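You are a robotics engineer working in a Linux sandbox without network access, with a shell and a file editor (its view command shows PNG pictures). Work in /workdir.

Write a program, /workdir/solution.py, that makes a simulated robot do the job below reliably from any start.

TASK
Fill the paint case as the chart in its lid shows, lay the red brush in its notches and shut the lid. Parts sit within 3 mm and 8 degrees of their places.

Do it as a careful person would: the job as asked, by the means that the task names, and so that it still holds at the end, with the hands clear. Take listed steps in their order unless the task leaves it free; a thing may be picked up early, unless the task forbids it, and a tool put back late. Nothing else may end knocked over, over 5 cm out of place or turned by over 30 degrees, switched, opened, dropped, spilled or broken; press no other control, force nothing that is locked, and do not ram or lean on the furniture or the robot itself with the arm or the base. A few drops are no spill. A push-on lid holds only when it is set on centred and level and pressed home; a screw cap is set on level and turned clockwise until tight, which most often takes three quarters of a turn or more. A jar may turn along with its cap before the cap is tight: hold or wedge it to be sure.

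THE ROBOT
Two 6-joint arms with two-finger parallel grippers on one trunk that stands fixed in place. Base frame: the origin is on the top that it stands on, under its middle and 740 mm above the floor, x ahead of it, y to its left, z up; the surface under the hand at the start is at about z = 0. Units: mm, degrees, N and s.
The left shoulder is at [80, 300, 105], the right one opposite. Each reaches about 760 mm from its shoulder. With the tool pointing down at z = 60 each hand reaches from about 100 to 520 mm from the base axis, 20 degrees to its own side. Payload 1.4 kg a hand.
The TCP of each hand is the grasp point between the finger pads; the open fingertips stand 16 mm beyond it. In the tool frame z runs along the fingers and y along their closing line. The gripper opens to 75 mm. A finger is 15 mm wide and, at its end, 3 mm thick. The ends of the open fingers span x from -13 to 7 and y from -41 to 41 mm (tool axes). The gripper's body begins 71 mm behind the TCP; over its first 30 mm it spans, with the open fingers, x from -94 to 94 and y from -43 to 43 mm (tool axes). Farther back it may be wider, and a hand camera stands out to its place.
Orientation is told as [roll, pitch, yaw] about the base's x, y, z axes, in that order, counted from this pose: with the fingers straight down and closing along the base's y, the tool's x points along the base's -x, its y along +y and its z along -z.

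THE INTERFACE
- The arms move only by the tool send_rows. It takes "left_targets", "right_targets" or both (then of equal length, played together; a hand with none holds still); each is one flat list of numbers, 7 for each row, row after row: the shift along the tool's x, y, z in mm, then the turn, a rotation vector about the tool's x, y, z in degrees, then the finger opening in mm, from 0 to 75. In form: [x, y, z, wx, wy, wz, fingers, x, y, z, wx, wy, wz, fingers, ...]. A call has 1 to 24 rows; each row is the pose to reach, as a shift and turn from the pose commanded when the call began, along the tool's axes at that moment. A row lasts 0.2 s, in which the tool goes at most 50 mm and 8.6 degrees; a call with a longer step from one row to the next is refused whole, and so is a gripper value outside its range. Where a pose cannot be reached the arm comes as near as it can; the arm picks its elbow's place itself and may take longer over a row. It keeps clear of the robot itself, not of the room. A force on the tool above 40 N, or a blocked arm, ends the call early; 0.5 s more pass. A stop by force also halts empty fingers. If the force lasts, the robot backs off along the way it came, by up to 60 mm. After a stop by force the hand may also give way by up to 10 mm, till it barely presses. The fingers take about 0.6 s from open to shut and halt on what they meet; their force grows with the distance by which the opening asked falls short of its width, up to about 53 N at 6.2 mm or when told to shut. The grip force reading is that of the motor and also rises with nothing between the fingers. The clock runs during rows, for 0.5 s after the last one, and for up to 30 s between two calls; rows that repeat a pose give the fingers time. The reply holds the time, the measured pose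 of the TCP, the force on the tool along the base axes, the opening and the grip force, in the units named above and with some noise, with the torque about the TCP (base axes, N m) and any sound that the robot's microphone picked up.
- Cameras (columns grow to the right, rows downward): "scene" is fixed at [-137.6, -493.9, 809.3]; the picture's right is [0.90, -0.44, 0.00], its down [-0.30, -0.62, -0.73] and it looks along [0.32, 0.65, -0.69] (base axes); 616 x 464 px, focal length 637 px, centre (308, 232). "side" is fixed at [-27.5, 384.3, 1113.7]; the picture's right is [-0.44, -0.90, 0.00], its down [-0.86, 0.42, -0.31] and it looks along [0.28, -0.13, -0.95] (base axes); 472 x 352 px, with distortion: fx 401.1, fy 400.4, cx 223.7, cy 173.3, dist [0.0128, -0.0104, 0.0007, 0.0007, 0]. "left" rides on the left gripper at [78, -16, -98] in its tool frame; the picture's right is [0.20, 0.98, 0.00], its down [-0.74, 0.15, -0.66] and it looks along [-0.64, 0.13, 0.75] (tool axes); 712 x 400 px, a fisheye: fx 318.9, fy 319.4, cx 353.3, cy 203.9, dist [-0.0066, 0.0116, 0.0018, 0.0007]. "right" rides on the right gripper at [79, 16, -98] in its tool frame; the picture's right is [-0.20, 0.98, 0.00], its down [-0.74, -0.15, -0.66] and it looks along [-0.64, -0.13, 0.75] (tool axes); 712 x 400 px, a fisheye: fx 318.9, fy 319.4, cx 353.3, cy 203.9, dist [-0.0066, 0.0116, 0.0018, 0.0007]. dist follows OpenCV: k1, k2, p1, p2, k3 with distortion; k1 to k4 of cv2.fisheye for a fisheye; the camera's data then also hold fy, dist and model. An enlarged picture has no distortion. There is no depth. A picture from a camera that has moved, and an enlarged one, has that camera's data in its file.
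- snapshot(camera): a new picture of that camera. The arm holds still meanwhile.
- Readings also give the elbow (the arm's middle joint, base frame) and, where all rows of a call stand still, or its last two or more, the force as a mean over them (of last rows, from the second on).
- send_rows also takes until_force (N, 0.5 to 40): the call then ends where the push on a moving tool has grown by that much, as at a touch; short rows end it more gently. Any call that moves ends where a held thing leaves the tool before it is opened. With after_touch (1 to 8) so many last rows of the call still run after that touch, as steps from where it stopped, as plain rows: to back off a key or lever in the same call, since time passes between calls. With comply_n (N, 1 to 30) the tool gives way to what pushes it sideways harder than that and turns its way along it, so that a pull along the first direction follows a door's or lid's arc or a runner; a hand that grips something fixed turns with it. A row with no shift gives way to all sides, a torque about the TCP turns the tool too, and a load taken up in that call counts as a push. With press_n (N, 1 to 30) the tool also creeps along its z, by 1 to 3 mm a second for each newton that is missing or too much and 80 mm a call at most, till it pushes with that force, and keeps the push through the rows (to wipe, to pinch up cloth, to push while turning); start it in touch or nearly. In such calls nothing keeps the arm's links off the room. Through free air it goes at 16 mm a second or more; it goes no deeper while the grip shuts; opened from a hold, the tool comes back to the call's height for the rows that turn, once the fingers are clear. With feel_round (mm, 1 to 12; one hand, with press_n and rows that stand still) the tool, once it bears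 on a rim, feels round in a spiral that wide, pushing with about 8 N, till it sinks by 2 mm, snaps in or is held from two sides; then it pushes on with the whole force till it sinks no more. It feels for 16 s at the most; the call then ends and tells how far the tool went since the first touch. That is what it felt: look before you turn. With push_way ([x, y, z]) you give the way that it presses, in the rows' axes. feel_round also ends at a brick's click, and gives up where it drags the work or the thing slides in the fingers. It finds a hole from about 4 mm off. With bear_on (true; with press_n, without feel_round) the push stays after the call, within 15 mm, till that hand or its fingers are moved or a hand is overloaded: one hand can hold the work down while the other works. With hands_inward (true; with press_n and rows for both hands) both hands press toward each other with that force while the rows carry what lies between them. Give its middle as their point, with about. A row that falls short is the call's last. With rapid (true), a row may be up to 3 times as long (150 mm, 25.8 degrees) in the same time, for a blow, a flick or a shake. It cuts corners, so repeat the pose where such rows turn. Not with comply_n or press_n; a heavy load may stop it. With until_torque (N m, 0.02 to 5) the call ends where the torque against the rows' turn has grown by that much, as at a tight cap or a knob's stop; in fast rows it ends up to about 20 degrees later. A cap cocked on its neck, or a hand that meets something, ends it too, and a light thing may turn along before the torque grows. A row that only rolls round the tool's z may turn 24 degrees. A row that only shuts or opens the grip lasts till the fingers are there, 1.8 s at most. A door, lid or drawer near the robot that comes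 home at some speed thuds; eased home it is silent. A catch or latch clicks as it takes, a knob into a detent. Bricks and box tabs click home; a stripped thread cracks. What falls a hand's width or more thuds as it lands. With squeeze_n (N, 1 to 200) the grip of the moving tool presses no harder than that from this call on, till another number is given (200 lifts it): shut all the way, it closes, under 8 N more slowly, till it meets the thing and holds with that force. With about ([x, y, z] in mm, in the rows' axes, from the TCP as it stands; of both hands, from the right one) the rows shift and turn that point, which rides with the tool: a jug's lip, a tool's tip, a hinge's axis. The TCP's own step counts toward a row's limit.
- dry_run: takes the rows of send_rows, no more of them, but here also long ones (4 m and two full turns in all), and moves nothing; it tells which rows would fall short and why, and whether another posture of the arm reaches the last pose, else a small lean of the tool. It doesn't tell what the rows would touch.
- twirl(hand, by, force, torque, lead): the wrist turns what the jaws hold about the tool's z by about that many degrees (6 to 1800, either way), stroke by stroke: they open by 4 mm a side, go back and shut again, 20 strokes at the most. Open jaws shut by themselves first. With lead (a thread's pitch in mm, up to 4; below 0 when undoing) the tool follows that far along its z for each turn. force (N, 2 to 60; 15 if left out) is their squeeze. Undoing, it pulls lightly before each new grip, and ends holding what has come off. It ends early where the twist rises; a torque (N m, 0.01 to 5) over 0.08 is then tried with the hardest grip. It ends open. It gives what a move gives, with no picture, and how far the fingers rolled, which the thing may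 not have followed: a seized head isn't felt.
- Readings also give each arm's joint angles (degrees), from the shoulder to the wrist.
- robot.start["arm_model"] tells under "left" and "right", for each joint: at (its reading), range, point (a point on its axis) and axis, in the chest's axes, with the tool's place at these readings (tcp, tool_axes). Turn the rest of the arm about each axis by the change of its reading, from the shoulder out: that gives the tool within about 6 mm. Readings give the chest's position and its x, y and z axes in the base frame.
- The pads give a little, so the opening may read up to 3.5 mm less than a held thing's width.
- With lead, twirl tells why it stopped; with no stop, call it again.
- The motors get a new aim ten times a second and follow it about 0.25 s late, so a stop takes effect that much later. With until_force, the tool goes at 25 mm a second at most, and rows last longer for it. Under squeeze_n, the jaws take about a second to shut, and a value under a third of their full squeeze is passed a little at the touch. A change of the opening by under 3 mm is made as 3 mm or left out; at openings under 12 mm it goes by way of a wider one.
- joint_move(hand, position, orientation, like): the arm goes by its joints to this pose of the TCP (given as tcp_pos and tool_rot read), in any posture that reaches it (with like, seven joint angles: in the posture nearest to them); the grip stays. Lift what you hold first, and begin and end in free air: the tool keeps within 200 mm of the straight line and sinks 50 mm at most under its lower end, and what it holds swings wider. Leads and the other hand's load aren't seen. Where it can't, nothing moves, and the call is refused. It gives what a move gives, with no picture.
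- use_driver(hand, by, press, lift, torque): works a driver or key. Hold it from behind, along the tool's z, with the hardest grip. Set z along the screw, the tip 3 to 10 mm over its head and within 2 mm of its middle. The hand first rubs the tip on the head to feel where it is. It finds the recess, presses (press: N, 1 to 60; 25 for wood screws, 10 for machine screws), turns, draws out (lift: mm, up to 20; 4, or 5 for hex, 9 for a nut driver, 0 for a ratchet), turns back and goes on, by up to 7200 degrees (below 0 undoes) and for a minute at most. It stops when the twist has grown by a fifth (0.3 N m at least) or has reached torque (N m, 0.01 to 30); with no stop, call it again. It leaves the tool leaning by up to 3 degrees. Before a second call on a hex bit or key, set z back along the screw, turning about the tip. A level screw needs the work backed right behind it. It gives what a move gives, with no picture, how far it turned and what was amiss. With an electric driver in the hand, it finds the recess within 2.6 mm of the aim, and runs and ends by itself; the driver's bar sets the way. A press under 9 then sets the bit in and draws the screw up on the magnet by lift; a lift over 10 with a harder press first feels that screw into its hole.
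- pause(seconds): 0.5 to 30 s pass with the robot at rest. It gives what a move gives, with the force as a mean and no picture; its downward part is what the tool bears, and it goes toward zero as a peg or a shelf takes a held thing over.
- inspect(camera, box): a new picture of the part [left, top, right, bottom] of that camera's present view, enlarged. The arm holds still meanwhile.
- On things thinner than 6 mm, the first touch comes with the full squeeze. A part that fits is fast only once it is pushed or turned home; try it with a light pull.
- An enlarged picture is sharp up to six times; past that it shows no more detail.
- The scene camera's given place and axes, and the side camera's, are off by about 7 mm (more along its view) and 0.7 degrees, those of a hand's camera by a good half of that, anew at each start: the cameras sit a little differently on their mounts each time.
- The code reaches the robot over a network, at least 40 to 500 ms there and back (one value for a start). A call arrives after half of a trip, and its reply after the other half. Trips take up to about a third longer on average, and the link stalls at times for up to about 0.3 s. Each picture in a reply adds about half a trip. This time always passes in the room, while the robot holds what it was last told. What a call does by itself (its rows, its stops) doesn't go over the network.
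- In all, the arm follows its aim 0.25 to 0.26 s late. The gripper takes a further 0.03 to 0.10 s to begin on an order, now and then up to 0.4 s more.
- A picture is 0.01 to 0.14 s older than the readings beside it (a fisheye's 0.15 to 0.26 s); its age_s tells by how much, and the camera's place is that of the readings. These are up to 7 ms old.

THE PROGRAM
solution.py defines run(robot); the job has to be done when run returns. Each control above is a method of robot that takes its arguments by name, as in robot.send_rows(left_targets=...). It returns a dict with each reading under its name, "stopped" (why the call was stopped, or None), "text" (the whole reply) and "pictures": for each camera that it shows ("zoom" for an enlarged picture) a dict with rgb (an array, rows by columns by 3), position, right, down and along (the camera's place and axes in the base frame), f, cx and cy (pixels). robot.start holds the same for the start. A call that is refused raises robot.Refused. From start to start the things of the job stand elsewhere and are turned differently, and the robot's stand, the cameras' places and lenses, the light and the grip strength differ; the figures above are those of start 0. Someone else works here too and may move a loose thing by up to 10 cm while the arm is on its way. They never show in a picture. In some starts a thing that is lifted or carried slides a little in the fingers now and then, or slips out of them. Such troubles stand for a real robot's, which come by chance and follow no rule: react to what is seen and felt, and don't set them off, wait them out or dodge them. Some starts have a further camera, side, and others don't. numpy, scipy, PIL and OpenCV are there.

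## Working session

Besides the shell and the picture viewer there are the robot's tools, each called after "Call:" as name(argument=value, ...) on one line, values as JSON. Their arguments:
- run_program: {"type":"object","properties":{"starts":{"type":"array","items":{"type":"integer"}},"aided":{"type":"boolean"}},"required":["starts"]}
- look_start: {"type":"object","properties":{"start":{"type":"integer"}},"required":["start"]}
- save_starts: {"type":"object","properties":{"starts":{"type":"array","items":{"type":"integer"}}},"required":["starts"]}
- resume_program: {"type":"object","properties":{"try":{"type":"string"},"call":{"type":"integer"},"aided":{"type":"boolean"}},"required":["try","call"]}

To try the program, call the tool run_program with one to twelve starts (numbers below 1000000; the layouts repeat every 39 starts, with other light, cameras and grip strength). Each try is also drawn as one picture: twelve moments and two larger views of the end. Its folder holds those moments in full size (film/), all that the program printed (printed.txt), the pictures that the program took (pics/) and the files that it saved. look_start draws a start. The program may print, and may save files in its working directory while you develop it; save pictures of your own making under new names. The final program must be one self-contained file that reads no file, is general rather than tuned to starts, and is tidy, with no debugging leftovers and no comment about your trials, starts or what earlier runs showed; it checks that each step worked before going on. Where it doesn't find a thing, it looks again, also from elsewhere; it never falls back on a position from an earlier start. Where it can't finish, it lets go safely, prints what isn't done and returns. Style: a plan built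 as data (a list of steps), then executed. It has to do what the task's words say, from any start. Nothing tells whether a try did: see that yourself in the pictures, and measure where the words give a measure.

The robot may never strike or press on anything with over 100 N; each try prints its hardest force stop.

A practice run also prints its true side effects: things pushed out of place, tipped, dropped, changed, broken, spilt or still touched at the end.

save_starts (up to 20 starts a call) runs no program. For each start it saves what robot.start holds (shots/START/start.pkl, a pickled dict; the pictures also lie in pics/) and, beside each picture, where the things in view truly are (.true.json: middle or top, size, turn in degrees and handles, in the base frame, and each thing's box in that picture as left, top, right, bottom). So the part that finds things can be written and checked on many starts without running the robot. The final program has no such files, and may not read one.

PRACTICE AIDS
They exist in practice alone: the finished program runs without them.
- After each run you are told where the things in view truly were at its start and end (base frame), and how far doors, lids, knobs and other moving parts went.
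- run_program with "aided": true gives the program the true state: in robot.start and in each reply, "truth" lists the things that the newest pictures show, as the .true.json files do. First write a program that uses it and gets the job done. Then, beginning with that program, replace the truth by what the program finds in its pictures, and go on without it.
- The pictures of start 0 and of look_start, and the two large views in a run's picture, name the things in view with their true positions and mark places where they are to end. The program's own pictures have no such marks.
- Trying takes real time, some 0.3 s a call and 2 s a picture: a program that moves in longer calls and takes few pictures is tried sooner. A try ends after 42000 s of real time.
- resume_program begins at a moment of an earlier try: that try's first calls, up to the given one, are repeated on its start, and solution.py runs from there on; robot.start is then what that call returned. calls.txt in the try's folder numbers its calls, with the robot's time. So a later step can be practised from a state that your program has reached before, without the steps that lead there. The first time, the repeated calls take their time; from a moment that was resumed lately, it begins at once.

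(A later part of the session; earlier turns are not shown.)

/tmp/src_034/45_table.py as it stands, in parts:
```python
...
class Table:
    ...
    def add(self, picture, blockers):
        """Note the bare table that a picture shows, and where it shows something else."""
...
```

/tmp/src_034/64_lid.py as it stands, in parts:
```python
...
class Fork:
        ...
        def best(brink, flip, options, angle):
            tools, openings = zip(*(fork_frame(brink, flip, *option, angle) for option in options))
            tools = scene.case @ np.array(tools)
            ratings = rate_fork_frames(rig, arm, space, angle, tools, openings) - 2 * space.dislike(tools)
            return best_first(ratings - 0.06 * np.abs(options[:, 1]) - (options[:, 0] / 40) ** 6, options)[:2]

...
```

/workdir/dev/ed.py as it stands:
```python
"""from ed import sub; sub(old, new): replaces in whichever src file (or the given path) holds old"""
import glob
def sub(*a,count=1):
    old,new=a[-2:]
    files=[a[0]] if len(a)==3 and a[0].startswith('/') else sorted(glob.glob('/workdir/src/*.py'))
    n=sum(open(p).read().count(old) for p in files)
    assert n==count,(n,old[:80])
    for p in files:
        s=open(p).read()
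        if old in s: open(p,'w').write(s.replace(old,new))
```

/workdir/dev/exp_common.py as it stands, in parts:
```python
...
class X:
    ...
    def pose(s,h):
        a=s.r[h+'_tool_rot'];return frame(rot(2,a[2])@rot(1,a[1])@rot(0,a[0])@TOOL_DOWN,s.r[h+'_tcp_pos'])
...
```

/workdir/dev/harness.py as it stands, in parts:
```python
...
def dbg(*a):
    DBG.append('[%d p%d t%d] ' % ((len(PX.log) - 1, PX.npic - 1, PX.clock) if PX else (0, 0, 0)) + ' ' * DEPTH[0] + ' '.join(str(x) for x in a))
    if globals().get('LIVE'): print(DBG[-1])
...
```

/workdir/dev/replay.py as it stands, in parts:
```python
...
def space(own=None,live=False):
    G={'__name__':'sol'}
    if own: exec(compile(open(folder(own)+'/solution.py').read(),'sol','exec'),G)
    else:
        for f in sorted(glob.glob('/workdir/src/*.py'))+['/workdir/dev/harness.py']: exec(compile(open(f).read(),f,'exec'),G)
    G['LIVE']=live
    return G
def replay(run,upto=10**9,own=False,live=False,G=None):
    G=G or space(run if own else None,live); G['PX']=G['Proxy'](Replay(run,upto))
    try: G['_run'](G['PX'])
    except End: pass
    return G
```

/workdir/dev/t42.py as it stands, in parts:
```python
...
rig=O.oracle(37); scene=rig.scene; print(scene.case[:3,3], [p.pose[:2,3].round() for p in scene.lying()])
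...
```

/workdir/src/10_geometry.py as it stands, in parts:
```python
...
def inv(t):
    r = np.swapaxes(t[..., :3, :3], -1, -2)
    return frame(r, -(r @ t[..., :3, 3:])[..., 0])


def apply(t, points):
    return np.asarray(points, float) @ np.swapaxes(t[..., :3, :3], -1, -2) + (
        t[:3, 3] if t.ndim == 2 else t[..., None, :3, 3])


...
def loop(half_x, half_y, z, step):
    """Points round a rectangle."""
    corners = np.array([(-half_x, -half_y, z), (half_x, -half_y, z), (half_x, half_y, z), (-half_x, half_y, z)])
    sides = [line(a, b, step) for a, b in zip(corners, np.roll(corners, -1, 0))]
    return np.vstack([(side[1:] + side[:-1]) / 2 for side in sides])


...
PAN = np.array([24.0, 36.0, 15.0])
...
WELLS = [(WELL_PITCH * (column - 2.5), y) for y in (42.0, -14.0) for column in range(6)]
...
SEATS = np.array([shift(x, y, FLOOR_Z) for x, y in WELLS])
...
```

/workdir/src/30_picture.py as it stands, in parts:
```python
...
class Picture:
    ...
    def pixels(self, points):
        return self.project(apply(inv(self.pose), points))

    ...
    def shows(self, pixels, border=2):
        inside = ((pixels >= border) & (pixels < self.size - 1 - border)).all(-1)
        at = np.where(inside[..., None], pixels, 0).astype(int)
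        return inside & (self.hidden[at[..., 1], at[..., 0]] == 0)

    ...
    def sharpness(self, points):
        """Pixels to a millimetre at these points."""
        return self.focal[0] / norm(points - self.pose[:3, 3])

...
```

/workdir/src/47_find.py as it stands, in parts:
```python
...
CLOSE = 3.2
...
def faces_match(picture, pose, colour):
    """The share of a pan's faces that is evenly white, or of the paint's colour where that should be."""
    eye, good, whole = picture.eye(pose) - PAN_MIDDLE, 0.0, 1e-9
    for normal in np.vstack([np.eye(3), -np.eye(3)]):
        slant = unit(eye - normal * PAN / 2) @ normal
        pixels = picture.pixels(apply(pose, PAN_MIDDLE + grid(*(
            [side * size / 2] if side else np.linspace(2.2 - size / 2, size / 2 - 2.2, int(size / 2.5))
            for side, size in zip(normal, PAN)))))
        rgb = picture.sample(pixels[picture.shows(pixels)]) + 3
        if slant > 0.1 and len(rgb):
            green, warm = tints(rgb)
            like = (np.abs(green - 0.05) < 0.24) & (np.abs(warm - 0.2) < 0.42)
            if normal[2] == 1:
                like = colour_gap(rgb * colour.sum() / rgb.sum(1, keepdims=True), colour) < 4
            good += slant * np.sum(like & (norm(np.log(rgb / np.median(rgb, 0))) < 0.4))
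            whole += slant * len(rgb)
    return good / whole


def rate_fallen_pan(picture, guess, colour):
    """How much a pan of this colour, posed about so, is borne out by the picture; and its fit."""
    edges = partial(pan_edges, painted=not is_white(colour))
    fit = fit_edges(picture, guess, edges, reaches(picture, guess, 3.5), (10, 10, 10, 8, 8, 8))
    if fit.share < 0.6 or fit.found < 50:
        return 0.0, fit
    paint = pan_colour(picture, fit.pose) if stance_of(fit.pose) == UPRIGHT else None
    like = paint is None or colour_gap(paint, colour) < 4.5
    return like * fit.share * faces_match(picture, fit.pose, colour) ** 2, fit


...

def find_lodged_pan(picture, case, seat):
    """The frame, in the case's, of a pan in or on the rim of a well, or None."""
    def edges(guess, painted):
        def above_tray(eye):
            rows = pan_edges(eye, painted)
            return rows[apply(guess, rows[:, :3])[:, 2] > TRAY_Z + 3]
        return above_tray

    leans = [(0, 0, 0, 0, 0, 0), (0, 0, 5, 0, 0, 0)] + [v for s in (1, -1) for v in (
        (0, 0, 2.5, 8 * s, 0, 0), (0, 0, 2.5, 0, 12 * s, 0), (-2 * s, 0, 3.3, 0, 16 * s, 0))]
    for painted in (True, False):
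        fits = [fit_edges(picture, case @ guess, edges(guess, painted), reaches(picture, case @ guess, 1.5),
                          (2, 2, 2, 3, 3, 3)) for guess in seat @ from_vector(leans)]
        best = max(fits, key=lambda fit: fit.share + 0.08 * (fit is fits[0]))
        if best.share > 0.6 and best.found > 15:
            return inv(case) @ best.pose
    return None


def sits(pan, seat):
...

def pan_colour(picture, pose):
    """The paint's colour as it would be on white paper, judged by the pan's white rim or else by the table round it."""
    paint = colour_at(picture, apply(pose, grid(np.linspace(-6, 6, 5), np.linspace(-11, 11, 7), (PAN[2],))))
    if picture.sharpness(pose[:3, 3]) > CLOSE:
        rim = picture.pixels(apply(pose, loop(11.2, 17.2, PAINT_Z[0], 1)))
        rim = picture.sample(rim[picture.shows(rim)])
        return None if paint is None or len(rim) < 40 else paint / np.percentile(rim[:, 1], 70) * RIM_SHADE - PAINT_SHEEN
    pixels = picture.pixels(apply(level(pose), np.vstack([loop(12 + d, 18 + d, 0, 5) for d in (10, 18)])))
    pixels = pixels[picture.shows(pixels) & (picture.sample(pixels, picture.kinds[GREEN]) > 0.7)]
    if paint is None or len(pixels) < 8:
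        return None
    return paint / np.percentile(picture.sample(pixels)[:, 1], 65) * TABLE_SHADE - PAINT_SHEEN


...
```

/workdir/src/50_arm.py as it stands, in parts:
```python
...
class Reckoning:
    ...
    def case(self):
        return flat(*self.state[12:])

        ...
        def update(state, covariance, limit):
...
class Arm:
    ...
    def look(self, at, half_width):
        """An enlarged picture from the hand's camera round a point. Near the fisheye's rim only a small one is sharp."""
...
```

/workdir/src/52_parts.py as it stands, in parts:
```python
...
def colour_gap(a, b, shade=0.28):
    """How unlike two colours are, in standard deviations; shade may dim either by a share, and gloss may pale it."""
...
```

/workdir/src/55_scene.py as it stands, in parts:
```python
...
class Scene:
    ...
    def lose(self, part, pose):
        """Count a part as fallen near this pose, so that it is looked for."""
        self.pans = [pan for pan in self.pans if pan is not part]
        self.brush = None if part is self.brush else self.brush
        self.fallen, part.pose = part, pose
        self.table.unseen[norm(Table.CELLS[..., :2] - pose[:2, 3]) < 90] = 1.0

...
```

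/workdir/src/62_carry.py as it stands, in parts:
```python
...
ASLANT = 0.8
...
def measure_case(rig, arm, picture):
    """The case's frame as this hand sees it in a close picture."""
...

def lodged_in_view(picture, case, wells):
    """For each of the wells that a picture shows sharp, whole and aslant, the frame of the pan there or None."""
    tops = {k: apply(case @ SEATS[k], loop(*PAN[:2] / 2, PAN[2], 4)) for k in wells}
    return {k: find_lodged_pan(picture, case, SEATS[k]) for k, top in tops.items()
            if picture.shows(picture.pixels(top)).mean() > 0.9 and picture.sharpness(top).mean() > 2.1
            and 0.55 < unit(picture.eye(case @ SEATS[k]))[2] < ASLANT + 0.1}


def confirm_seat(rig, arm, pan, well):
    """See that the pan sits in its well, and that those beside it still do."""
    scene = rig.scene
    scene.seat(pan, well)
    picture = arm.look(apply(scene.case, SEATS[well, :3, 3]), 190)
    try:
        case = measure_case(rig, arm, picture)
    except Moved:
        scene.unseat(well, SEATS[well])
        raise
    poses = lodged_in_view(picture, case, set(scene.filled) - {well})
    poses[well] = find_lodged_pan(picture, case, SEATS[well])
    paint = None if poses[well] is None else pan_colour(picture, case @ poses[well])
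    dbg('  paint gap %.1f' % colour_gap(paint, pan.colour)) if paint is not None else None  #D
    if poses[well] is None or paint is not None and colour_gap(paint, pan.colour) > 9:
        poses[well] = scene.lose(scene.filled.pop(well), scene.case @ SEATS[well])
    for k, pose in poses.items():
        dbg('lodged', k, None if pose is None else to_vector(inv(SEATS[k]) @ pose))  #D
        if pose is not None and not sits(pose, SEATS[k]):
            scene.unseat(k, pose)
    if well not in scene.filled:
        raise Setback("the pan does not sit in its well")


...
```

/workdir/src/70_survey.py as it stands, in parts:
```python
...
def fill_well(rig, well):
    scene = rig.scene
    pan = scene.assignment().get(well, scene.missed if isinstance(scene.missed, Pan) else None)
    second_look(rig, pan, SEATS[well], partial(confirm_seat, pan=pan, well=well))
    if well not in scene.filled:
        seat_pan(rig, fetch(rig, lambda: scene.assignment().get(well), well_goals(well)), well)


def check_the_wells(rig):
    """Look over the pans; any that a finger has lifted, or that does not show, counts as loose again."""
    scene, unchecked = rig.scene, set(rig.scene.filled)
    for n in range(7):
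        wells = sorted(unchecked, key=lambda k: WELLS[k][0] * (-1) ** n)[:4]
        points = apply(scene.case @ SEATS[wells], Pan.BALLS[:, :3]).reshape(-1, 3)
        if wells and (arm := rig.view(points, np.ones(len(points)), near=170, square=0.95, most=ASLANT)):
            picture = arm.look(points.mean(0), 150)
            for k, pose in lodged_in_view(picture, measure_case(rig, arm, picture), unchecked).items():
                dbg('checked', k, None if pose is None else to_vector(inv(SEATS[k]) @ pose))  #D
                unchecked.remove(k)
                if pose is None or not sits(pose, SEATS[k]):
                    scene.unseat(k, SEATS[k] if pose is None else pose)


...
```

```bash
cd /workdir/dev; PYTHONPATH=. python - <<'E'
from ed import sub
sub('''    if picture.sharpness(pose[:3, 3]) > CLOSE:
        rim =''','''    if picture.sharpness(pose[:3, 3]) > CLOSE or in_case:
        rim =''')
sub('def pan_colour(picture, pose):','def pan_colour(picture, pose, in_case=False):')
sub('pan_colour(picture, case @ poses[well])','pan_colour(picture, case @ poses[well], in_case=True)')
E
cat > t66.py <<'E'
from replay import *
import sys
run=sys.argv[1]
G=space(run); new=space()
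fl=G['find_lodged_pan']; cs=G['confirm_seat']; cur={}
def hook_cs(rig,arm,pan,well):
    cur.update(pan=pan,well=well,rig=rig); return cs(rig,arm,pan,well)
def hook(picture,case,seat):
    r=fl(picture,case,seat)
    if np.allclose(seat,G['SEATS'][cur['well']]):
        out=[]
        if r is not None:
            c=new['pan_colour'](picture,case@r,True); out.append('own %s'%(None if c is None else round(G['colour_gap'](c,cur['pan'].colour),1)))
        for k in range(cur['well']+1,12):
            top=G['apply'](case@G['SEATS'][k],G['loop'](12,18,15,4))
            if picture.shows(picture.pixels(top)).mean()>0.8 and picture.sharpness(top).mean()>2:
                e=new['find_lodged_pan'](picture,case,G['SEATS'][k]); out.append('empty%d:%s'%(k,'-' if e is None else 'FIT'))
        print(cur['well'],*out,flush=True)
    return r
G['find_lodged_pan']=hook; G['confirm_seat']=hook_cs
replay(run,G=G)
E
export OMP_NUM_THREADS=1; (timeout 560 python t66.py 34_117 > /tmp/o1.txt 2>&1 &  timeout 560 python t66.py 34_127 > /tmp/o2.txt 2>&1; wait); paste /tmp/o1.txt /tmp/o2.txt | expand -t 60
```

```text
0 own 1.2 empty1:- empty2:- empty6:-                        fetch out pans from behind the lid: the pan was not where it had been
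1 own 0.6 empty2:- empty3:FIT empty7:- empty8:- empty9:-    0 own 1.0 empty1:FIT empty2:FIT empty6:FIT empty7:FIT empty8:-
2 own 0.9 empty3:FIT empty4:FIT empty9:FIT empty10:FIT      1 own 1.0 empty2:- empty3:- empty6:- empty7:-
3 own 1.4 empty4:- empty5:FIT empty9:- empty10:- empty11:-  2 own 0.8 empty3:FIT empty4:FIT empty7:- empty8:- empty9:-
4 own 1.9 empty5:FIT empty10:- empty11:-                    3 own 0.6 empty4:- empty5:- empty9:- empty10:-
5 own 0.9 empty11:-                                         4 own 0.6 empty5:- empty9:- empty10:-
6 own 0.9 empty7:- empty8:FIT                               5 own 1.3 empty10:- empty11:-
7 own 0.7 empty9:FIT empty10:-                              6 own 1.8 empty7:- empty8:-
8 own 0.5 empty9:-                                          7 own 0.7 empty8:-
9 own 1.0 empty10:-                                         8 own 1.9 empty9:FIT empty10:-
10 own 0.4 empty11:-                                        9 own 1.8 empty11:-
9 own 1.1 empty10:FIT                                       10 own 0.9 empty11:-
11 own 1.2                                                  11 own 1.6
The case is filled, the brush laid in and the lid shut.     lay the brush in its notches: the brush was not where it had been
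                                                            The case is filled, the brush laid in and the lid shut.
```

```bash
cd /workdir/dev; cat > /tmp/e7.py <<'E'
from ed import sub
sub('''def find_lodged_pan(picture, case, seat):
    """The frame, in the case's, of a pan in or on the rim of a well, or None."""''','''def find_lodged_pan(picture, case, seat, colour):
    """The frame, in the case's, of a pan of this colour in or on the rim of a well; or None."""''')
sub('''        if best.share > 0.6 and best.found > 15:
            return inv(case) @ best.pose
''','''        if best.share > 0.6 and best.found > 15:
            paint = pan_colour(picture, best.pose, in_case=True)
            dbg('  paint gap %.1f' % colour_gap(paint, colour)) if paint is not None and colour_gap(paint, colour) > 3 else None  #D
            return inv(case) @ best.pose if paint is None or colour_gap(paint, colour) < 7 else None
''')
sub('''def lodged_in_view(picture, case, wells):
    """For each of the wells that a picture shows sharp, whole and aslant, the frame of the pan there or None."""
    tops = {k: apply(case @ SEATS[k], loop(*PAN[:2] / 2, PAN[2], 4)) for k in wells}
    return {k: find_lodged_pan(picture, case, SEATS[k]) for k, top in tops.items()''','''def lodged_in_view(picture, case, filled, but):
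    """For each filled well that a picture shows sharp, whole and aslant, the frame of its pan or None."""
    tops = {k: apply(case @ SEATS[k], loop(*PAN[:2] / 2, PAN[2], 4)) for k in filled if k not in but}
    return {k: find_lodged_pan(picture, case, SEATS[k], filled[k].colour) for k, top in tops.items()''')
sub('''    poses = lodged_in_view(picture, case, set(scene.filled) - {well})
    poses[well] = find_lodged_pan(picture, case, SEATS[well])
    paint = None if poses[well] is None else pan_colour(picture, case @ poses[well], in_case=True)
    dbg('  paint gap %.1f' % colour_gap(paint, pan.colour)) if paint is not None else None  #D
    if poses[well] is None or paint is not None and colour_gap(paint, pan.colour) > 9:
        poses[well] = scene.lose(scene.filled.pop(well), scene.case @ SEATS[well])
''','''    poses = lodged_in_view(picture, case, scene.filled, but=[well])
    poses[well] = find_lodged_pan(picture, case, SEATS[well], pan.colour)
    if poses[well] is None:
        scene.lose(scene.filled.pop(well), scene.case @ SEATS[well])
''')
sub('''    scene, unchecked = rig.scene, set(rig.scene.filled)
    for n in range(7):
        wells = sorted(unchecked, key=lambda k: WELLS[k][0] * (-1) ** n)[:4]
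''','''    scene, checked = rig.scene, set()
    for n in range(7):
        wells = sorted(set(scene.filled) - checked, key=lambda k: WELLS[k][0] * (-1) ** n)[:4]
''')
sub('''measure_case(rig, arm, picture), unchecked).items():''','''measure_case(rig, arm, picture), scene.filled, checked).items():''')
sub('''                unchecked.remove(k)
''','''                checked.add(k)
''')
E
PYTHONPATH=. python /tmp/e7.py; cd ..; dev/build.sh dev; python -c "import solution" ; rm -rf /tmp/src_039; cp -r src /tmp/src_039
sed -n '/^def check_the_wells/,/^def lay_the/p' src/70_survey.py; python -c "print([(s,s%39) for s in (142,160,162,158,128,129,130,132,133,135,136,137)])"
```

```text
def check_the_wells(rig):
    """Look over the pans; any that a finger has lifted, or that does not show, counts as loose again."""
    scene, checked = rig.scene, set()
    for n in range(7):
        wells = sorted(set(scene.filled) - checked, key=lambda k: WELLS[k][0] * (-1) ** n)[:4]
        points = apply(scene.case @ SEATS[wells], Pan.BALLS[:, :3]).reshape(-1, 3)
        if wells and (arm := rig.view(points, np.ones(len(points)), near=170, square=0.95, most=ASLANT)):
            picture = arm.look(points.mean(0), 150)
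            for k, pose in lodged_in_view(picture, measure_case(rig, arm, picture), scene.filled, checked).items():
                dbg('checked', k, None if pose is None else to_vector(inv(SEATS[k]) @ pose))  #D
                checked.add(k)
                if pose is None or not sits(pose, SEATS[k]):
                    scene.unseat(k, SEATS[k] if pose is None else pose)


def lay_the_brush(rig):
[(142, 25), (160, 4), (162, 6), (158, 2), (128, 11), (129, 12), (130, 13), (132, 15), (133, 16), (135, 18), (136, 19), (137, 20)]
```

Call:
run_program(starts=[142,160,162,158,128,129,130,132,133,135,136,137], aided=true)

```text
start 142: the program ran to its end; ended at 1059 s after 543 calls; force stops 0; side effects: none; picture: runs/039_start142/film.png
truly, at the start (base frame, mm): paint case middle [395.0, 144.0, 9.0], turned 178.0 degrees; paint pan middle [399.0, 271.0, 8.0], turned -121.0 degrees; paint pan middle [132.0, 142.0, 8.0], turned 86.0 degrees; paint pan middle [143.0, 440.0, 8.0], turned 146.0 degrees; paint pan middle [599.0, 37.0, 8.0], turned -121.0 degrees; paint pan middle [234.0, 427.0, 8.0], turned 42.0 degrees; paint pan middle [432.0, 332.0, 8.0], turned -15.0 degrees; paint pan middle [436.0, 561.0, 8.0], turned 83.0 degrees; paint pan middle [362.0, -20.0, 8.0], turned 177.0 degrees; paint pan middle [94.0, -91.0, 8.0], turned -9.0 degrees; paint pan middle [228.0, -198.0, 8.0], turned 61.0 degrees; paint pan middle [228.0, 371.0, 8.0], turned -64.0 degrees; paint pan middle [343.0, 444.0, 8.0], turned -81.0 degrees; watercolour brush middle [427.0, -95.0, 18.0], turned -98.0 degrees; brush rest middle [427.0, -95.0, 10.0], turned -98.0 degrees; paint case lid middle [390.0, 21.0, 84.0], turned to 112.0 degrees (shut 0.0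, open 112.0)
truly, at the end (base frame, mm): paint case middle [394.0, 145.0, 9.0], turned 178.0 degrees; paint pan middle [480.0, 101.0, 14.0], turned 177.0 degrees; paint pan middle [445.0, 103.0, 14.0], turned 178.0 degrees; paint pan middle [410.0, 104.0, 14.0], turned -3.0 degrees; paint pan middle [375.0, 106.0, 14.0], turned 177.0 degrees; paint pan middle [340.0, 107.0, 14.0], turned -2.0 degrees; paint pan middle [305.0, 109.0, 14.0], turned -3.0 degrees; paint pan middle [482.0, 158.0, 14.0], turned -3.0 degrees; paint pan middle [447.0, 159.0, 14.0], turned -2.0 degrees; paint pan middle [412.0, 160.0, 14.0], turned -2.0 degrees; paint pan middle [378.0, 162.0, 14.0], turned 177.0 degrees; paint pan middle [343.0, 163.0, 14.0], turned -2.0 degrees; paint pan middle [307.0, 165.0, 14.0], turned 178.0 degrees; watercolour brush middle [398.0, 203.0, 15.0], turned 178.0 degrees; paint case lid middle [394.0, 148.0, 25.0], turned to -0.0 degrees (shut 0.0, open 112.0); brush rest middle [427.0, -95.0, 10.0], turned -98.0 degrees
truly, parts that move: paint case lid turns from 0 (shut) to 112 (open) degrees: 112 at the start, -0 to 112 on the way, -0 at the end
The case is filled, the brush laid in and the lid shut.
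calls 544 pics 209 clock 1058.6 real 1436 robot 1064

start 160: the program ran to its end; ended at 1075 s after 604 calls; force stops 0; side effects: none; picture: runs/039_start160/film.png
truly, at the start (base frame, mm): paint case middle [368.0, -38.0, 9.0], turned -93.0 degrees; paint pan middle [239.0, -126.0, 8.0], turned -10.0 degrees; paint pan middle [219.0, -422.0, 8.0], turned 90.0 degrees; paint pan middle [160.0, 223.0, 8.0], turned -34.0 degrees; paint pan middle [499.0, -173.0, 8.0], turned -45.0 degrees; paint pan middle [229.0, 399.0, 8.0], turned -129.0 degrees; paint pan middle [555.0, -51.0, 8.0], turned -87.0 degrees; paint pan middle [346.0, 179.0, 8.0], turned 4.0 degrees; paint pan middle [182.0, -231.0, 8.0], turned -45.0 degrees; paint pan middle [626.0, -145.0, 8.0], turned 118.0 degrees; paint pan middle [371.0, -199.0, 8.0], turned -168.0 degrees; paint pan middle [291.0, 193.0, 8.0], turned 57.0 degrees; paint pan middle [188.0, -44.0, 8.0], turned 143.0 degrees; watercolour brush middle [389.0, -310.0, 18.0], turned -115.0 degrees; brush rest middle [389.0, -310.0, 10.0], turned -115.0 degrees; leaflet middle [566.0, 333.0, 133.0], turned -85.0 degrees
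truly, at the end (base frame, mm): paint case middle [368.0, -38.0, 9.0], turned -93.0 degrees; paint pan middle [412.0, 47.0, 14.0], turned 87.0 degrees; paint pan middle [411.0, 12.0, 14.0], turned -93.0 degrees; paint pan middle [409.0, -22.0, 14.0], turned -93.0 degrees; paint pan middle [408.0, -58.0, 14.0], turned 87.0 degrees; paint pan middle [406.0, -93.0, 14.0], turned 87.0 degrees; paint pan middle [404.0, -128.0, 14.0], turned -93.0 degrees; paint pan middle [357.0, 50.0, 14.0], turned -93.0 degrees; paint pan middle [355.0, 15.0, 14.0], turned 87.0 degrees; paint pan middle [353.0, -20.0, 14.0], turned 88.0 degrees; paint pan middle [352.0, -55.0, 14.0], turned -93.0 degrees; paint pan middle [350.0, -90.0, 14.0], turned 87.0 degrees; paint pan middle [348.0, -125.0, 14.0], turned 87.0 degrees; watercolour brush middle [310.0, -34.0, 15.0], turned -93.0 degrees; brush rest middle [389.0, -310.0, 10.0], turned -115.0 degrees; leaflet middle [566.0, 333.0, 133.0], turned -85.0 degrees
truly, parts that move: paint case lid turns from 0 (shut) to 112 (open) degrees: 112 at the start, -0 to 112 on the way, -0 at the end
fill well 1 of the back row: the pan was not where it had been
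fill well 1 of the back row: the pan was not where it had been
fill well 6 of the back row: the pan does not sit in its well
shut the lid: the lid is not between the fingers
The case is filled, the brush laid in and the lid shut.
calls 605 pics 219 clock 1074.7 real 1434 robot 1026

start 162: the program ran to its end; ended at 773 s after 462 calls; force stops 0; side effects: none; picture: runs/039_start162/film.png
truly, at the start (base frame, mm): paint case middle [340.0, 14.0, 9.0], turned -93.0 degrees; paint pan middle [188.0, -160.0, 8.0], turned 174.0 degrees; paint pan middle [180.0, -280.0, 8.0], turned 32.0 degrees; paint pan middle [316.0, 381.0, 8.0], turned -136.0 degrees; paint pan middle [478.0, -220.0, 8.0], turned -1.0 degrees; paint pan middle [246.0, 270.0, 8.0], turned 34.0 degrees; paint pan middle [164.0, 49.0, 8.0], turned -73.0 degrees; paint pan middle [385.0, 355.0, 8.0], turned 11.0 degrees; paint pan middle [255.0, -441.0, 8.0], turned 90.0 degrees; paint pan middle [480.0, -379.0, 8.0], turned -138.0 degrees; paint pan middle [278.0, -235.0, 8.0], turned 24.0 degrees; paint pan middle [421.0, 206.0, 8.0], turned 77.0 degrees; paint pan middle [303.0, 231.0, 8.0], turned -7.0 degrees; watercolour brush middle [374.0, -275.0, 18.0], turned -125.0 degrees; brush rest middle [374.0, -275.0, 10.0], turned -125.0 degrees; leaflet middle [588.0, 235.0, 133.0], turned -85.0 degrees
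truly, at the end (base frame, mm): paint case middle [340.0, 13.0, 9.0], turned -93.0 degrees; paint pan middle [385.0, 98.0, 14.0], turned -93.0 degrees; paint pan middle [383.0, 63.0, 14.0], turned 87.0 degrees; paint pan middle [381.0, 29.0, 14.0], turned 87.0 degrees; paint pan middle [379.0, -6.0, 14.0], turned 87.0 degrees; paint pan middle [377.0, -41.0, 14.0], turned -93.0 degrees; paint pan middle [375.0, -76.0, 14.0], turned -93.0 degrees; paint pan middle [329.0, 102.0, 14.0], turned -93.0 degrees; paint pan middle [327.0, 66.0, 14.0], turned 87.0 degrees; paint pan middle [325.0, 32.0, 14.0], turned -93.0 degrees; paint pan middle [323.0, -3.0, 14.0], turned 86.0 degrees; paint pan middle [321.0, -38.0, 14.0], turned 87.0 degrees; paint pan middle [319.0, -73.0, 14.0], turned -93.0 degrees; watercolour brush middle [281.0, 18.0, 15.0], turned -93.0 degrees; brush rest middle [374.0, -275.0, 10.0], turned -125.0 degrees; leaflet middle [588.0, 235.0, 133.0], turned -85.0 degrees
truly, parts that move: paint case lid turns from 0 (shut) to 112 (open) degrees: 112 at the start, -0 to 112 on the way, -0 at the end
fill well 3 of the back row: the pan was not where it had been
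fill well 5 of the back row: the pan was not where it had been
fill well 5 of the front row: the pan was not where it had been
The case is filled, the brush laid in and the lid shut.
calls 463 pics 182 clock 773.1 real 1128 robot 798

start 158: the program ran to its end; ended at 1065 s after 476 calls; force stops 0; side effects: none; picture: runs/039_start158/film.png
truly, at the start (base frame, mm): paint case middle [242.0, 110.0, 9.0], turned -126.0 degrees; paint pan middle [-110.0, -28.0, 8.0], turned -140.0 degrees; paint pan middle [166.0, -50.0, 8.0], turned 24.0 degrees; paint pan middle [501.0, 393.0, 8.0], turned 77.0 degrees; paint pan middle [15.0, -98.0, 8.0], turned 43.0 degrees; paint pan middle [478.0, 454.0, 8.0], turned -42.0 degrees; paint pan middle [439.0, 100.0, 8.0], turned 79.0 degrees; paint pan middle [295.0, 330.0, 8.0], turned 22.0 degrees; paint pan middle [106.0, -24.0, 8.0], turned -20.0 degrees; paint pan middle [21.0, 89.0, 8.0], turned -78.0 degrees; paint pan middle [232.0, -270.0, 8.0], turned 102.0 degrees; paint pan middle [532.0, 340.0, 8.0], turned 176.0 degrees; paint pan middle [354.0, 431.0, 8.0], turned 83.0 degrees; watercolour brush middle [194.0, -160.0, 18.0], turned -132.0 degrees; brush rest middle [194.0, -160.0, 10.0], turned -132.0 degrees; paint case lid middle [342.0, 38.0, 84.0], turned to 112.0 degrees (shut 0.0, open 112.0)
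truly, at the end (base frame, mm): paint case middle [242.0, 110.0, 9.0], turned -126.0 degrees; paint pan middle [326.0, 157.0, 14.0], turned -126.0 degrees; paint pan middle [305.0, 129.0, 14.0], turned -126.0 degrees; paint pan middle [285.0, 101.0, 14.0], turned 54.0 degrees; paint pan middle [265.0, 72.0, 14.0], turned -126.0 degrees; paint pan middle [244.0, 44.0, 14.0], turned -125.0 degrees; paint pan middle [223.0, 15.0, 14.0], turned 54.0 degrees; paint pan middle [280.0, 190.0, 14.0], turned 54.0 degrees; paint pan middle [259.0, 162.0, 14.0], turned 55.0 degrees; paint pan middle [239.0, 134.0, 14.0], turned -126.0 degrees; paint pan middle [219.0, 105.0, 14.0], turned -126.0 degrees; paint pan middle [198.0, 77.0, 14.0], turned 54.0 degrees; paint pan middle [177.0, 48.0, 14.0], turned -126.0 degrees; watercolour brush middle [194.0, 144.0, 15.0], turned -126.0 degrees; brush rest middle [195.0, -161.0, 10.0], turned -132.0 degrees; paint case lid middle [240.0, 111.0, 25.0], turned to -0.0 degrees (shut 0.0, open 112.0)
truly, parts that move: paint case lid turns from 0 (shut) to 112 (open) degrees: 112 at the start, -0 to 112 on the way, -0 at the end
The case is filled, the brush laid in and the lid shut.
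calls 477 pics 173 clock 1064.7 real 1356 robot 985

start 128: the program ran to its end; ended at 874 s after 494 calls; force stops 0; side effects: none; picture: runs/039_start128/film.png
truly, at the start (base frame, mm): paint case middle [301.0, 71.0, 9.0], turned -91.0 degrees; paint pan middle [427.0, 28.0, 8.0], turned 57.0 degrees; paint pan middle [213.0, -118.0, 8.0], turned -19.0 degrees; paint pan middle [268.0, 232.0, 8.0], turned -57.0 degrees; paint pan middle [319.0, -316.0, 8.0], turned -47.0 degrees; paint pan middle [196.0, 318.0, 8.0], turned 107.0 degrees; paint pan middle [360.0, 277.0, 8.0], turned -98.0 degrees; paint pan middle [380.0, 425.0, 8.0], turned 85.0 degrees; paint pan middle [448.0, -243.0, 8.0], turned -9.0 degrees; paint pan middle [146.0, -183.0, 8.0], turned 52.0 degrees; paint pan middle [272.0, -172.0, 8.0], turned 24.0 degrees; paint pan middle [164.0, 220.0, 8.0], turned -88.0 degrees; paint pan middle [293.0, 293.0, 8.0], turned -17.0 degrees; watercolour brush middle [396.0, -161.0, 18.0], turned -81.0 degrees; leaflet middle [528.0, 330.0, 133.0], turned -87.0 degrees; brush rest middle [396.0, -161.0, 10.0], turned -81.0 degrees
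truly, at the end (base frame, mm): paint case middle [301.0, 71.0, 9.0], turned -91.0 degrees; paint pan middle [342.0, 158.0, 14.0], turned -92.0 degrees; paint pan middle [342.0, 123.0, 14.0], turned -91.0 degrees; paint pan middle [341.0, 88.0, 14.0], turned -91.0 degrees; paint pan middle [340.0, 53.0, 14.0], turned 89.0 degrees; paint pan middle [339.0, 18.0, 14.0], turned 89.0 degrees; paint pan middle [339.0, -17.0, 14.0], turned 89.0 degrees; paint pan middle [286.0, 158.0, 14.0], turned -91.0 degrees; paint pan middle [285.0, 124.0, 14.0], turned -91.0 degrees; paint pan middle [285.0, 89.0, 14.0], turned -91.0 degrees; paint pan middle [284.0, 54.0, 14.0], turned 89.0 degrees; paint pan middle [284.0, 19.0, 14.0], turned -91.0 degrees; paint pan middle [283.0, -17.0, 14.0], turned -91.0 degrees; watercolour brush middle [243.0, 72.0, 15.0], turned -91.0 degrees; leaflet middle [528.0, 330.0, 133.0], turned -87.0 degrees; paint case lid middle [298.0, 71.0, 25.0], turned to -0.0 degrees (shut 0.0, open 112.0)
truly, parts that move: paint case lid turns from 0 (shut) to 112 (open) degrees: 112 at the start, -0 to 112 on the way, -0 at the end
fill well 1 of the back row: the pan does not sit in its well
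The case is filled, the brush laid in and the lid shut.
calls 495 pics 191 clock 874.3 real 1235 robot 856

start 129: the program ran to its end; ended at 851 s after 478 calls; force stops 0; side effects: none; picture: runs/039_start129/film.png
truly, at the start (base frame, mm): paint case middle [339.0, 166.0, 9.0], turned -90.0 degrees; paint pan middle [526.0, 88.0, 8.0], turned -179.0 degrees; paint pan middle [272.0, -132.0, 8.0], turned -88.0 degrees; paint pan middle [182.0, 170.0, 8.0], turned -148.0 degrees; paint pan middle [221.0, -230.0, 8.0], turned 114.0 degrees; paint pan middle [111.0, 476.0, 8.0], turned -102.0 degrees; paint pan middle [372.0, 323.0, 8.0], turned -60.0 degrees; paint pan middle [190.0, 284.0, 8.0], turned 170.0 degrees; paint pan middle [346.0, -41.0, 8.0], turned 49.0 degrees; paint pan middle [285.0, -240.0, 8.0], turned -42.0 degrees; paint pan middle [248.0, 1.0, 8.0], turned 73.0 degrees; paint pan middle [308.0, 323.0, 8.0], turned -180.0 degrees; paint pan middle [293.0, 391.0, 8.0], turned 49.0 degrees; watercolour brush middle [490.0, -71.0, 18.0], turned -106.0 degrees; paint case lid middle [462.0, 166.0, 84.0], turned to 112.0 degrees (shut 0.0, open 112.0); leaflet middle [587.0, 446.0, 133.0], turned -97.0 degrees
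truly, at the end (base frame, mm): paint case middle [339.0, 169.0, 9.0], turned -90.0 degrees; paint pan middle [379.0, 257.0, 14.0], turned -90.0 degrees; paint pan middle [380.0, 222.0, 14.0], turned -90.0 degrees; paint pan middle [379.0, 187.0, 14.0], turned 90.0 degrees; paint pan middle [379.0, 151.0, 14.0], turned 90.0 degrees; paint pan middle [380.0, 117.0, 14.0], turned 90.0 degrees; paint pan middle [380.0, 82.0, 14.0], turned 90.0 degrees; paint pan middle [323.0, 257.0, 14.0], turned -90.0 degrees; paint pan middle [323.0, 222.0, 14.0], turned -90.0 degrees; paint pan middle [323.0, 187.0, 14.0], turned 90.0 degrees; paint pan middle [323.0, 152.0, 14.0], turned 90.0 degrees; paint pan middle [324.0, 117.0, 14.0], turned 90.0 degrees; paint pan middle [324.0, 81.0, 14.0], turned -90.0 degrees; watercolour brush middle [281.0, 169.0, 15.0], turned -90.0 degrees; paint case lid middle [337.0, 169.0, 25.0], turned to -0.0 degrees (shut 0.0, open 112.0); brush rest middle [491.0, -72.0, 10.0], turned -106.0 degrees
truly, parts that move: paint case lid turns from 0 (shut) to 112 (open) degrees: 112 at the start, -0 to 112 on the way, -0 at the end
fill well 2 of the back row: the pan was not where it had been
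fill well 4 of the back row: the pan was not where it had been
The case is filled, the brush laid in and the lid shut.
calls 479 pics 177 clock 851.1 real 1192 robot 850

start 130: the program ran to its end; ended at 948 s after 556 calls; force stops 0; side effects: none; picture: runs/039_start130/film.png
truly, at the start (base frame, mm): paint case middle [354.0, 224.0, 9.0], turned 170.0 degrees; paint pan middle [333.0, 30.0, 8.0], turned 62.0 degrees; paint pan middle [180.0, 325.0, 8.0], turned 93.0 degrees; paint pan middle [207.0, 433.0, 8.0], turned 131.0 degrees; paint pan middle [233.0, -117.0, 8.0], turned 109.0 degrees; paint pan middle [240.0, 371.0, 8.0], turned -44.0 degrees; paint pan middle [285.0, 578.0, 8.0], turned -1.0 degrees; paint pan middle [207.0, 586.0, 8.0], turned -144.0 degrees; paint pan middle [84.0, -16.0, 8.0], turned -101.0 degrees; paint pan middle [60.0, -80.0, 8.0], turned 101.0 degrees; paint pan middle [299.0, -62.0, 8.0], turned 13.0 degrees; paint pan middle [121.0, 188.0, 8.0], turned -158.0 degrees; paint pan middle [209.0, 530.0, 8.0], turned -114.0 degrees; watercolour brush middle [433.0, -33.0, 18.0], turned -73.0 degrees; paint case lid middle [333.0, 103.0, 84.0], turned to 112.0 degrees (shut 0.0, open 112.0); brush rest middle [433.0, -33.0, 10.0], turned -73.0 degrees
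truly, at the end (base frame, mm): paint case middle [353.0, 225.0, 9.0], turned 170.0 degrees; paint pan middle [433.0, 171.0, 14.0], turned 170.0 degrees; paint pan middle [398.0, 177.0, 14.0], turned 170.0 degrees; paint pan middle [364.0, 183.0, 14.0], turned -10.0 degrees; paint pan middle [330.0, 189.0, 14.0], turned 170.0 degrees; paint pan middle [295.0, 195.0, 14.0], turned -10.0 degrees; paint pan middle [261.0, 201.0, 14.0], turned -10.0 degrees; paint pan middle [443.0, 226.0, 14.0], turned 170.0 degrees; paint pan middle [408.0, 232.0, 14.0], turned 170.0 degrees; paint pan middle [374.0, 238.0, 14.0], turned -10.0 degrees; paint pan middle [339.0, 244.0, 14.0], turned -10.0 degrees; paint pan middle [304.0, 250.0, 14.0], turned -10.0 degrees; paint pan middle [270.0, 256.0, 14.0], turned 170.0 degrees; watercolour brush middle [363.0, 283.0, 15.0], turned 170.0 degrees; paint case lid middle [354.0, 228.0, 25.0], turned to -0.0 degrees (shut 0.0, open 112.0); leaflet middle [446.0, 588.0, 133.0], turned -94.0 degrees
truly, parts that move: paint case lid turns from 0 (shut) to 112 (open) degrees: 112 at the start, -0 to 112 on the way, -0 at the end
fill well 1 of the back row: the pan was not where it had been
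fill well 3 of the front row: the pan does not sit in its well
The case is filled, the brush laid in and the lid shut.
calls 557 pics 207 clock 947.8 real 1367 robot 950

start 132: the program ran to its end; ended at 855 s after 504 calls; force stops 0; side effects: none; picture: runs/039_start132/film.png
truly, at the start (base frame, mm): paint case middle [285.0, -9.0, 9.0], turned -74.0 degrees; paint pan middle [256.0, -243.0, 8.0], turned -134.0 degrees; paint pan middle [195.0, -377.0, 8.0], turned 113.0 degrees; paint pan middle [359.0, 182.0, 8.0], turned 67.0 degrees; paint pan middle [449.0, -173.0, 8.0], turned -141.0 degrees; paint pan middle [425.0, 232.0, 8.0], turned 99.0 degrees; paint pan middle [126.0, 192.0, 8.0], turned -179.0 degrees; paint pan middle [206.0, 289.0, 8.0], turned 3.0 degrees; paint pan middle [513.0, -363.0, 8.0], turned -127.0 degrees; paint pan middle [520.0, -240.0, 8.0], turned -38.0 degrees; paint pan middle [159.0, -193.0, 8.0], turned -44.0 degrees; paint pan middle [185.0, 201.0, 8.0], turned -3.0 degrees; paint pan middle [402.0, 297.0, 8.0], turned -96.0 degrees; watercolour brush middle [385.0, -323.0, 18.0], turned -59.0 degrees; brush rest middle [385.0, -323.0, 10.0], turned -59.0 degrees; leaflet middle [586.0, 197.0, 133.0], turned -95.0 degrees
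truly, at the end (base frame, mm): paint case middle [284.0, -9.0, 9.0], turned -74.0 degrees; paint pan middle [299.0, 86.0, 14.0], turned -74.0 degrees; paint pan middle [309.0, 53.0, 14.0], turned -74.0 degrees; paint pan middle [318.0, 19.0, 14.0], turned -74.0 degrees; paint pan middle [327.0, -15.0, 14.0], turned -74.0 degrees; paint pan middle [337.0, -48.0, 14.0], turned -74.0 degrees; paint pan middle [347.0, -81.0, 14.0], turned -74.0 degrees; paint pan middle [245.0, 71.0, 14.0], turned 106.0 degrees; paint pan middle [254.0, 37.0, 14.0], turned -74.0 degrees; paint pan middle [264.0, 3.0, 14.0], turned 106.0 degrees; paint pan middle [274.0, -30.0, 14.0], turned 106.0 degrees; paint pan middle [283.0, -64.0, 14.0], turned 106.0 degrees; paint pan middle [293.0, -97.0, 14.0], turned 107.0 degrees; watercolour brush middle [228.0, -26.0, 15.0], turned -74.0 degrees; brush rest middle [384.0, -324.0, 10.0], turned -58.0 degrees; leaflet middle [586.0, 197.0, 133.0], turned -95.0 degrees
truly, parts that move: paint case lid turns from 0 (shut) to 112 (open) degrees: 112 at the start, -0 to 112 on the way, -0 at the end
fill well 1 of the back row: the pan was not where it had been
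fill well 3 of the back row: the pan was not where it had been
The case is filled, the brush laid in and the lid shut.
calls 505 pics 189 clock 854.8 real 1223 robot 862

start 133: the program ran to its end; ended at 875 s after 500 calls; force stops 0; side effects: none; picture: runs/039_start133/film.png
truly, at the start (base frame, mm): paint case middle [327.0, 157.0, 9.0], turned -94.0 degrees; paint pan middle [348.0, -245.0, 8.0], turned -108.0 degrees; paint pan middle [66.0, 60.0, 8.0], turned 15.0 degrees; paint pan middle [385.0, 379.0, 8.0], turned -47.0 degrees; paint pan middle [307.0, -77.0, 8.0], turned -49.0 degrees; paint pan middle [199.0, 428.0, 8.0], turned 142.0 degrees; paint pan middle [350.0, 454.0, 8.0], turned -23.0 degrees; paint pan middle [305.0, 578.0, 8.0], turned 169.0 degrees; paint pan middle [171.0, 111.0, 8.0], turned -166.0 degrees; paint pan middle [230.0, -24.0, 8.0], turned -168.0 degrees; paint pan middle [378.0, -142.0, 8.0], turned 5.0 degrees; paint pan middle [146.0, 248.0, 8.0], turned 17.0 degrees; paint pan middle [307.0, 326.0, 8.0], turned -73.0 degrees; watercolour brush middle [453.0, -89.0, 18.0], turned -106.0 degrees; paint case lid middle [450.0, 149.0, 84.0], turned to 112.0 degrees (shut 0.0, open 112.0); brush rest middle [453.0, -89.0, 10.0], turned -106.0 degrees
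truly, at the end (base frame, mm): paint case middle [327.0, 158.0, 9.0], turned -94.0 degrees; paint pan middle [373.0, 242.0, 14.0], turned -95.0 degrees; paint pan middle [370.0, 207.0, 14.0], turned -94.0 degrees; paint pan middle [368.0, 172.0, 14.0], turned -94.0 degrees; paint pan middle [365.0, 138.0, 14.0], turned -94.0 degrees; paint pan middle [363.0, 103.0, 14.0], turned -94.0 degrees; paint pan middle [360.0, 68.0, 14.0], turned -94.0 degrees; paint pan middle [317.0, 246.0, 14.0], turned 86.0 degrees; paint pan middle [314.0, 211.0, 14.0], turned 86.0 degrees; paint pan middle [312.0, 176.0, 14.0], turned 86.0 degrees; paint pan middle [309.0, 142.0, 14.0], turned 86.0 degrees; paint pan middle [307.0, 107.0, 14.0], turned -94.0 degrees; paint pan middle [304.0, 71.0, 14.0], turned -94.0 degrees; watercolour brush middle [268.0, 161.0, 15.0], turned -94.0 degrees; paint case lid middle [324.0, 158.0, 25.0], turned to -0.0 degrees (shut 0.0, open 112.0); brush rest middle [453.0, -89.0, 10.0], turned -106.0 degrees
truly, parts that move: paint case lid turns from 0 (shut) to 112 (open) degrees: 112 at the start, -0 to 112 on the way, -0 at the end
fill well 2 of the back row: the pan cannot be put in as it is held
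fill well 5 of the back row: the pan was not where it had been
The case is filled, the brush laid in and the lid shut.
calls 501 pics 190 clock 875.3 real 1197 robot 861

start 135: the program ran to its end; ended at 977 s after 508 calls; force stops 0; side effects: none; picture: runs/039_start135/film.png
truly, at the start (base frame, mm): paint case middle [339.0, 89.0, 9.0], turned -87.0 degrees; paint pan middle [475.0, -271.0, 8.0], turned 82.0 degrees; paint pan middle [636.0, -51.0, 8.0], turned 173.0 degrees; paint pan middle [366.0, 404.0, 8.0], turned -170.0 degrees; paint pan middle [70.0, -146.0, 8.0], turned -175.0 degrees; paint pan middle [105.0, 66.0, 8.0], turned 163.0 degrees; paint pan middle [261.0, 383.0, 8.0], turned -7.0 degrees; paint pan middle [215.0, 304.0, 8.0], turned -165.0 degrees; paint pan middle [178.0, 42.0, 8.0], turned 45.0 degrees; paint pan middle [139.0, -38.0, 8.0], turned 72.0 degrees; paint pan middle [178.0, -98.0, 8.0], turned -141.0 degrees; paint pan middle [355.0, 250.0, 8.0], turned 5.0 degrees; paint pan middle [188.0, 421.0, 8.0], turned 67.0 degrees; watercolour brush middle [353.0, -159.0, 18.0], turned -71.0 degrees; leaflet middle [556.0, 386.0, 133.0], turned -94.0 degrees; brush rest middle [353.0, -159.0, 10.0], turned -71.0 degrees
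truly, at the end (base frame, mm): paint case middle [341.0, 89.0, 9.0], turned -88.0 degrees; paint pan middle [378.0, 178.0, 14.0], turned -88.0 degrees; paint pan middle [379.0, 143.0, 14.0], turned -88.0 degrees; paint pan middle [380.0, 108.0, 14.0], turned 92.0 degrees; paint pan middle [382.0, 73.0, 14.0], turned 92.0 degrees; paint pan middle [382.0, 38.0, 14.0], turned 93.0 degrees; paint pan middle [383.0, 3.0, 14.0], turned -88.0 degrees; paint pan middle [322.0, 176.0, 14.0], turned -88.0 degrees; paint pan middle [323.0, 141.0, 14.0], turned 92.0 degrees; paint pan middle [324.0, 106.0, 14.0], turned 93.0 degrees; paint pan middle [325.0, 71.0, 14.0], turned -87.0 degrees; paint pan middle [327.0, 36.0, 14.0], turned 92.0 degrees; paint pan middle [327.0, 1.0, 14.0], turned -88.0 degrees; watercolour brush middle [282.0, 86.0, 15.0], turned -89.0 degrees; brush rest middle [352.0, -159.0, 10.0], turned -71.0 degrees; leaflet middle [556.0, 386.0, 133.0], turned -94.0 degrees
truly, parts that move: paint case lid turns from 0 (shut) to 112 (open) degrees: 112 at the start, -0 to 112 on the way, -0 at the end
fetch out pans from behind the lid: the pan was not where it had been
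The case is filled, the brush laid in and the lid shut.
calls 509 pics 191 clock 976.5 real 1274 robot 921

start 136: the program ran to its end; ended at 1059 s after 712 calls; force stops 0; side effects: none; picture: runs/039_start136/film.png
truly, at the start (base frame, mm): paint case middle [463.0, 85.0, 9.0], turned -174.0 degrees; paint pan middle [291.0, -142.0, 8.0], turned -83.0 degrees; paint pan middle [121.0, 208.0, 8.0], turned 168.0 degrees; paint pan middle [143.0, 116.0, 8.0], turned -118.0 degrees; paint pan middle [284.0, -42.0, 8.0], turned -173.0 degrees; paint pan middle [258.0, 381.0, 8.0], turned -118.0 degrees; paint pan middle [360.0, 310.0, 8.0], turned 127.0 degrees; paint pan middle [299.0, 300.0, 8.0], turned 31.0 degrees; paint pan middle [166.0, 10.0, 8.0], turned 162.0 degrees; paint pan middle [281.0, 90.0, 8.0], turned 25.0 degrees; paint pan middle [215.0, -290.0, 8.0], turned -51.0 degrees; paint pan middle [369.0, 373.0, 8.0], turned -118.0 degrees; watercolour brush middle [357.0, -149.0, 18.0], turned -95.0 degrees; leaflet middle [532.0, 415.0, 133.0], turned -87.0 degrees; brush rest middle [357.0, -149.0, 10.0], turned -95.0 degrees; paint case lid middle [476.0, -38.0, 84.0], turned to 112.0 degrees (shut 0.0, open 112.0)
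truly, at the end (base frame, mm): paint case middle [464.0, 85.0, 9.0], turned -174.0 degrees; paint pan middle [555.0, 55.0, 14.0], turned 5.0 degrees; paint pan middle [520.0, 51.0, 14.0], turned -173.0 degrees; paint pan middle [485.0, 47.0, 14.0], turned 6.0 degrees; paint pan middle [451.0, 43.0, 14.0], turned -175.0 degrees; paint pan middle [416.0, 40.0, 14.0], turned -173.0 degrees; paint pan middle [382.0, 36.0, 14.0], turned -174.0 degrees; paint pan middle [549.0, 111.0, 14.0], turned 6.0 degrees; paint pan middle [515.0, 107.0, 14.0], turned -174.0 degrees; paint pan middle [480.0, 103.0, 14.0], turned 6.0 degrees; paint pan middle [445.0, 99.0, 14.0], turned 6.0 degrees; paint pan middle [410.0, 95.0, 14.0], turned -174.0 degrees; paint pan middle [375.0, 91.0, 14.0], turned 7.0 degrees; watercolour brush middle [460.0, 144.0, 15.0], turned -174.0 degrees; brush rest middle [357.0, -149.0, 10.0], turned -95.0 degrees; leaflet middle [532.0, 415.0, 133.0], turned -87.0 degrees
truly, parts that move: paint case lid turns from 0 (shut) to 112 (open) degrees: 112 at the start, -0 to 112 on the way, -0 at the end
fill well 1 of the back row: the pan was not where it had been
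fill well 4 of the front row: the right arm fell short of its aim
fill well 4 of the front row: the pan did not go into its well
The case is filled, the brush laid in and the lid shut.
calls 713 pics 279 clock 1058.8 real 1566 robot 1156

start 137: the program ran to its end; ended at 1322 s after 607 calls; force stops 0; side effects: none; picture: runs/039_start137/film.png
truly, at the start (base frame, mm): paint case middle [326.0, -85.0, 9.0], turned -89.0 degrees; paint pan middle [233.0, -405.0, 8.0], turned 162.0 degrees; paint pan middle [423.0, -516.0, 8.0], turned 102.0 degrees; paint pan middle [418.0, 86.0, 8.0], turned -130.0 degrees; paint pan middle [413.0, -268.0, 8.0], turned 94.0 degrees; paint pan middle [356.0, 154.0, 8.0], turned 82.0 degrees; paint pan middle [472.0, -179.0, 8.0], turned 148.0 degrees; paint pan middle [424.0, 178.0, 8.0], turned -82.0 degrees; paint pan middle [214.0, -255.0, 8.0], turned -103.0 degrees; paint pan middle [324.0, -246.0, 8.0], turned 18.0 degrees; paint pan middle [187.0, -144.0, 8.0], turned 177.0 degrees; paint pan middle [169.0, -16.0, 8.0], turned 123.0 degrees; paint pan middle [236.0, 225.0, 8.0], turned 80.0 degrees; watercolour brush middle [469.0, -358.0, 18.0], turned -79.0 degrees; brush rest middle [469.0, -358.0, 10.0], turned -79.0 degrees; leaflet middle [599.0, 189.0, 133.0], turned -96.0 degrees
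truly, at the end (base frame, mm): paint case middle [325.0, -87.0, 9.0], turned -89.0 degrees; paint pan middle [364.0, 1.0, 14.0], turned -88.0 degrees; paint pan middle [364.0, -34.0, 14.0], turned -89.0 degrees; paint pan middle [365.0, -69.0, 14.0], turned -89.0 degrees; paint pan middle [366.0, -104.0, 14.0], turned 92.0 degrees; paint pan middle [367.0, -139.0, 14.0], turned 92.0 degrees; paint pan middle [368.0, -174.0, 14.0], turned 92.0 degrees; paint pan middle [307.0, 0.0, 14.0], turned -88.0 degrees; paint pan middle [308.0, -35.0, 14.0], turned -88.0 degrees; paint pan middle [309.0, -70.0, 14.0], turned 92.0 degrees; paint pan middle [310.0, -105.0, 14.0], turned -89.0 degrees; paint pan middle [311.0, -140.0, 14.0], turned 92.0 degrees; paint pan middle [312.0, -175.0, 14.0], turned 92.0 degrees; watercolour brush middle [267.0, -89.0, 15.0], turned -89.0 degrees; brush rest middle [469.0, -358.0, 10.0], turned -79.0 degrees; paint case lid middle [323.0, -87.0, 25.0], turned to -0.0 degrees (shut 0.0, open 112.0)
truly, parts that move: paint case lid turns from 0 (shut) to 112 (open) degrees: 112 at the start, -0 to 112 on the way, -0 at the end
fill well 3 of the back row: the pan was not where it had been
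fill well 6 of the front row: the pan was not where it had been
fill well 6 of the front row: the pan was not where it had been
fill well 6 of the front row: the pan was not where it had been
fill well 6 of the front row: the pan was not where it had been
fill well 6 of the front row: the pan was not where it had been
fill well 6 of the front row: the pan was not where it had been
fill well 6 of the front row: the pan does not sit in its well
The case is filled, the brush laid in and the lid shut.
calls 608 pics 233 clock 1322.1 real 1629 robot 1209
```

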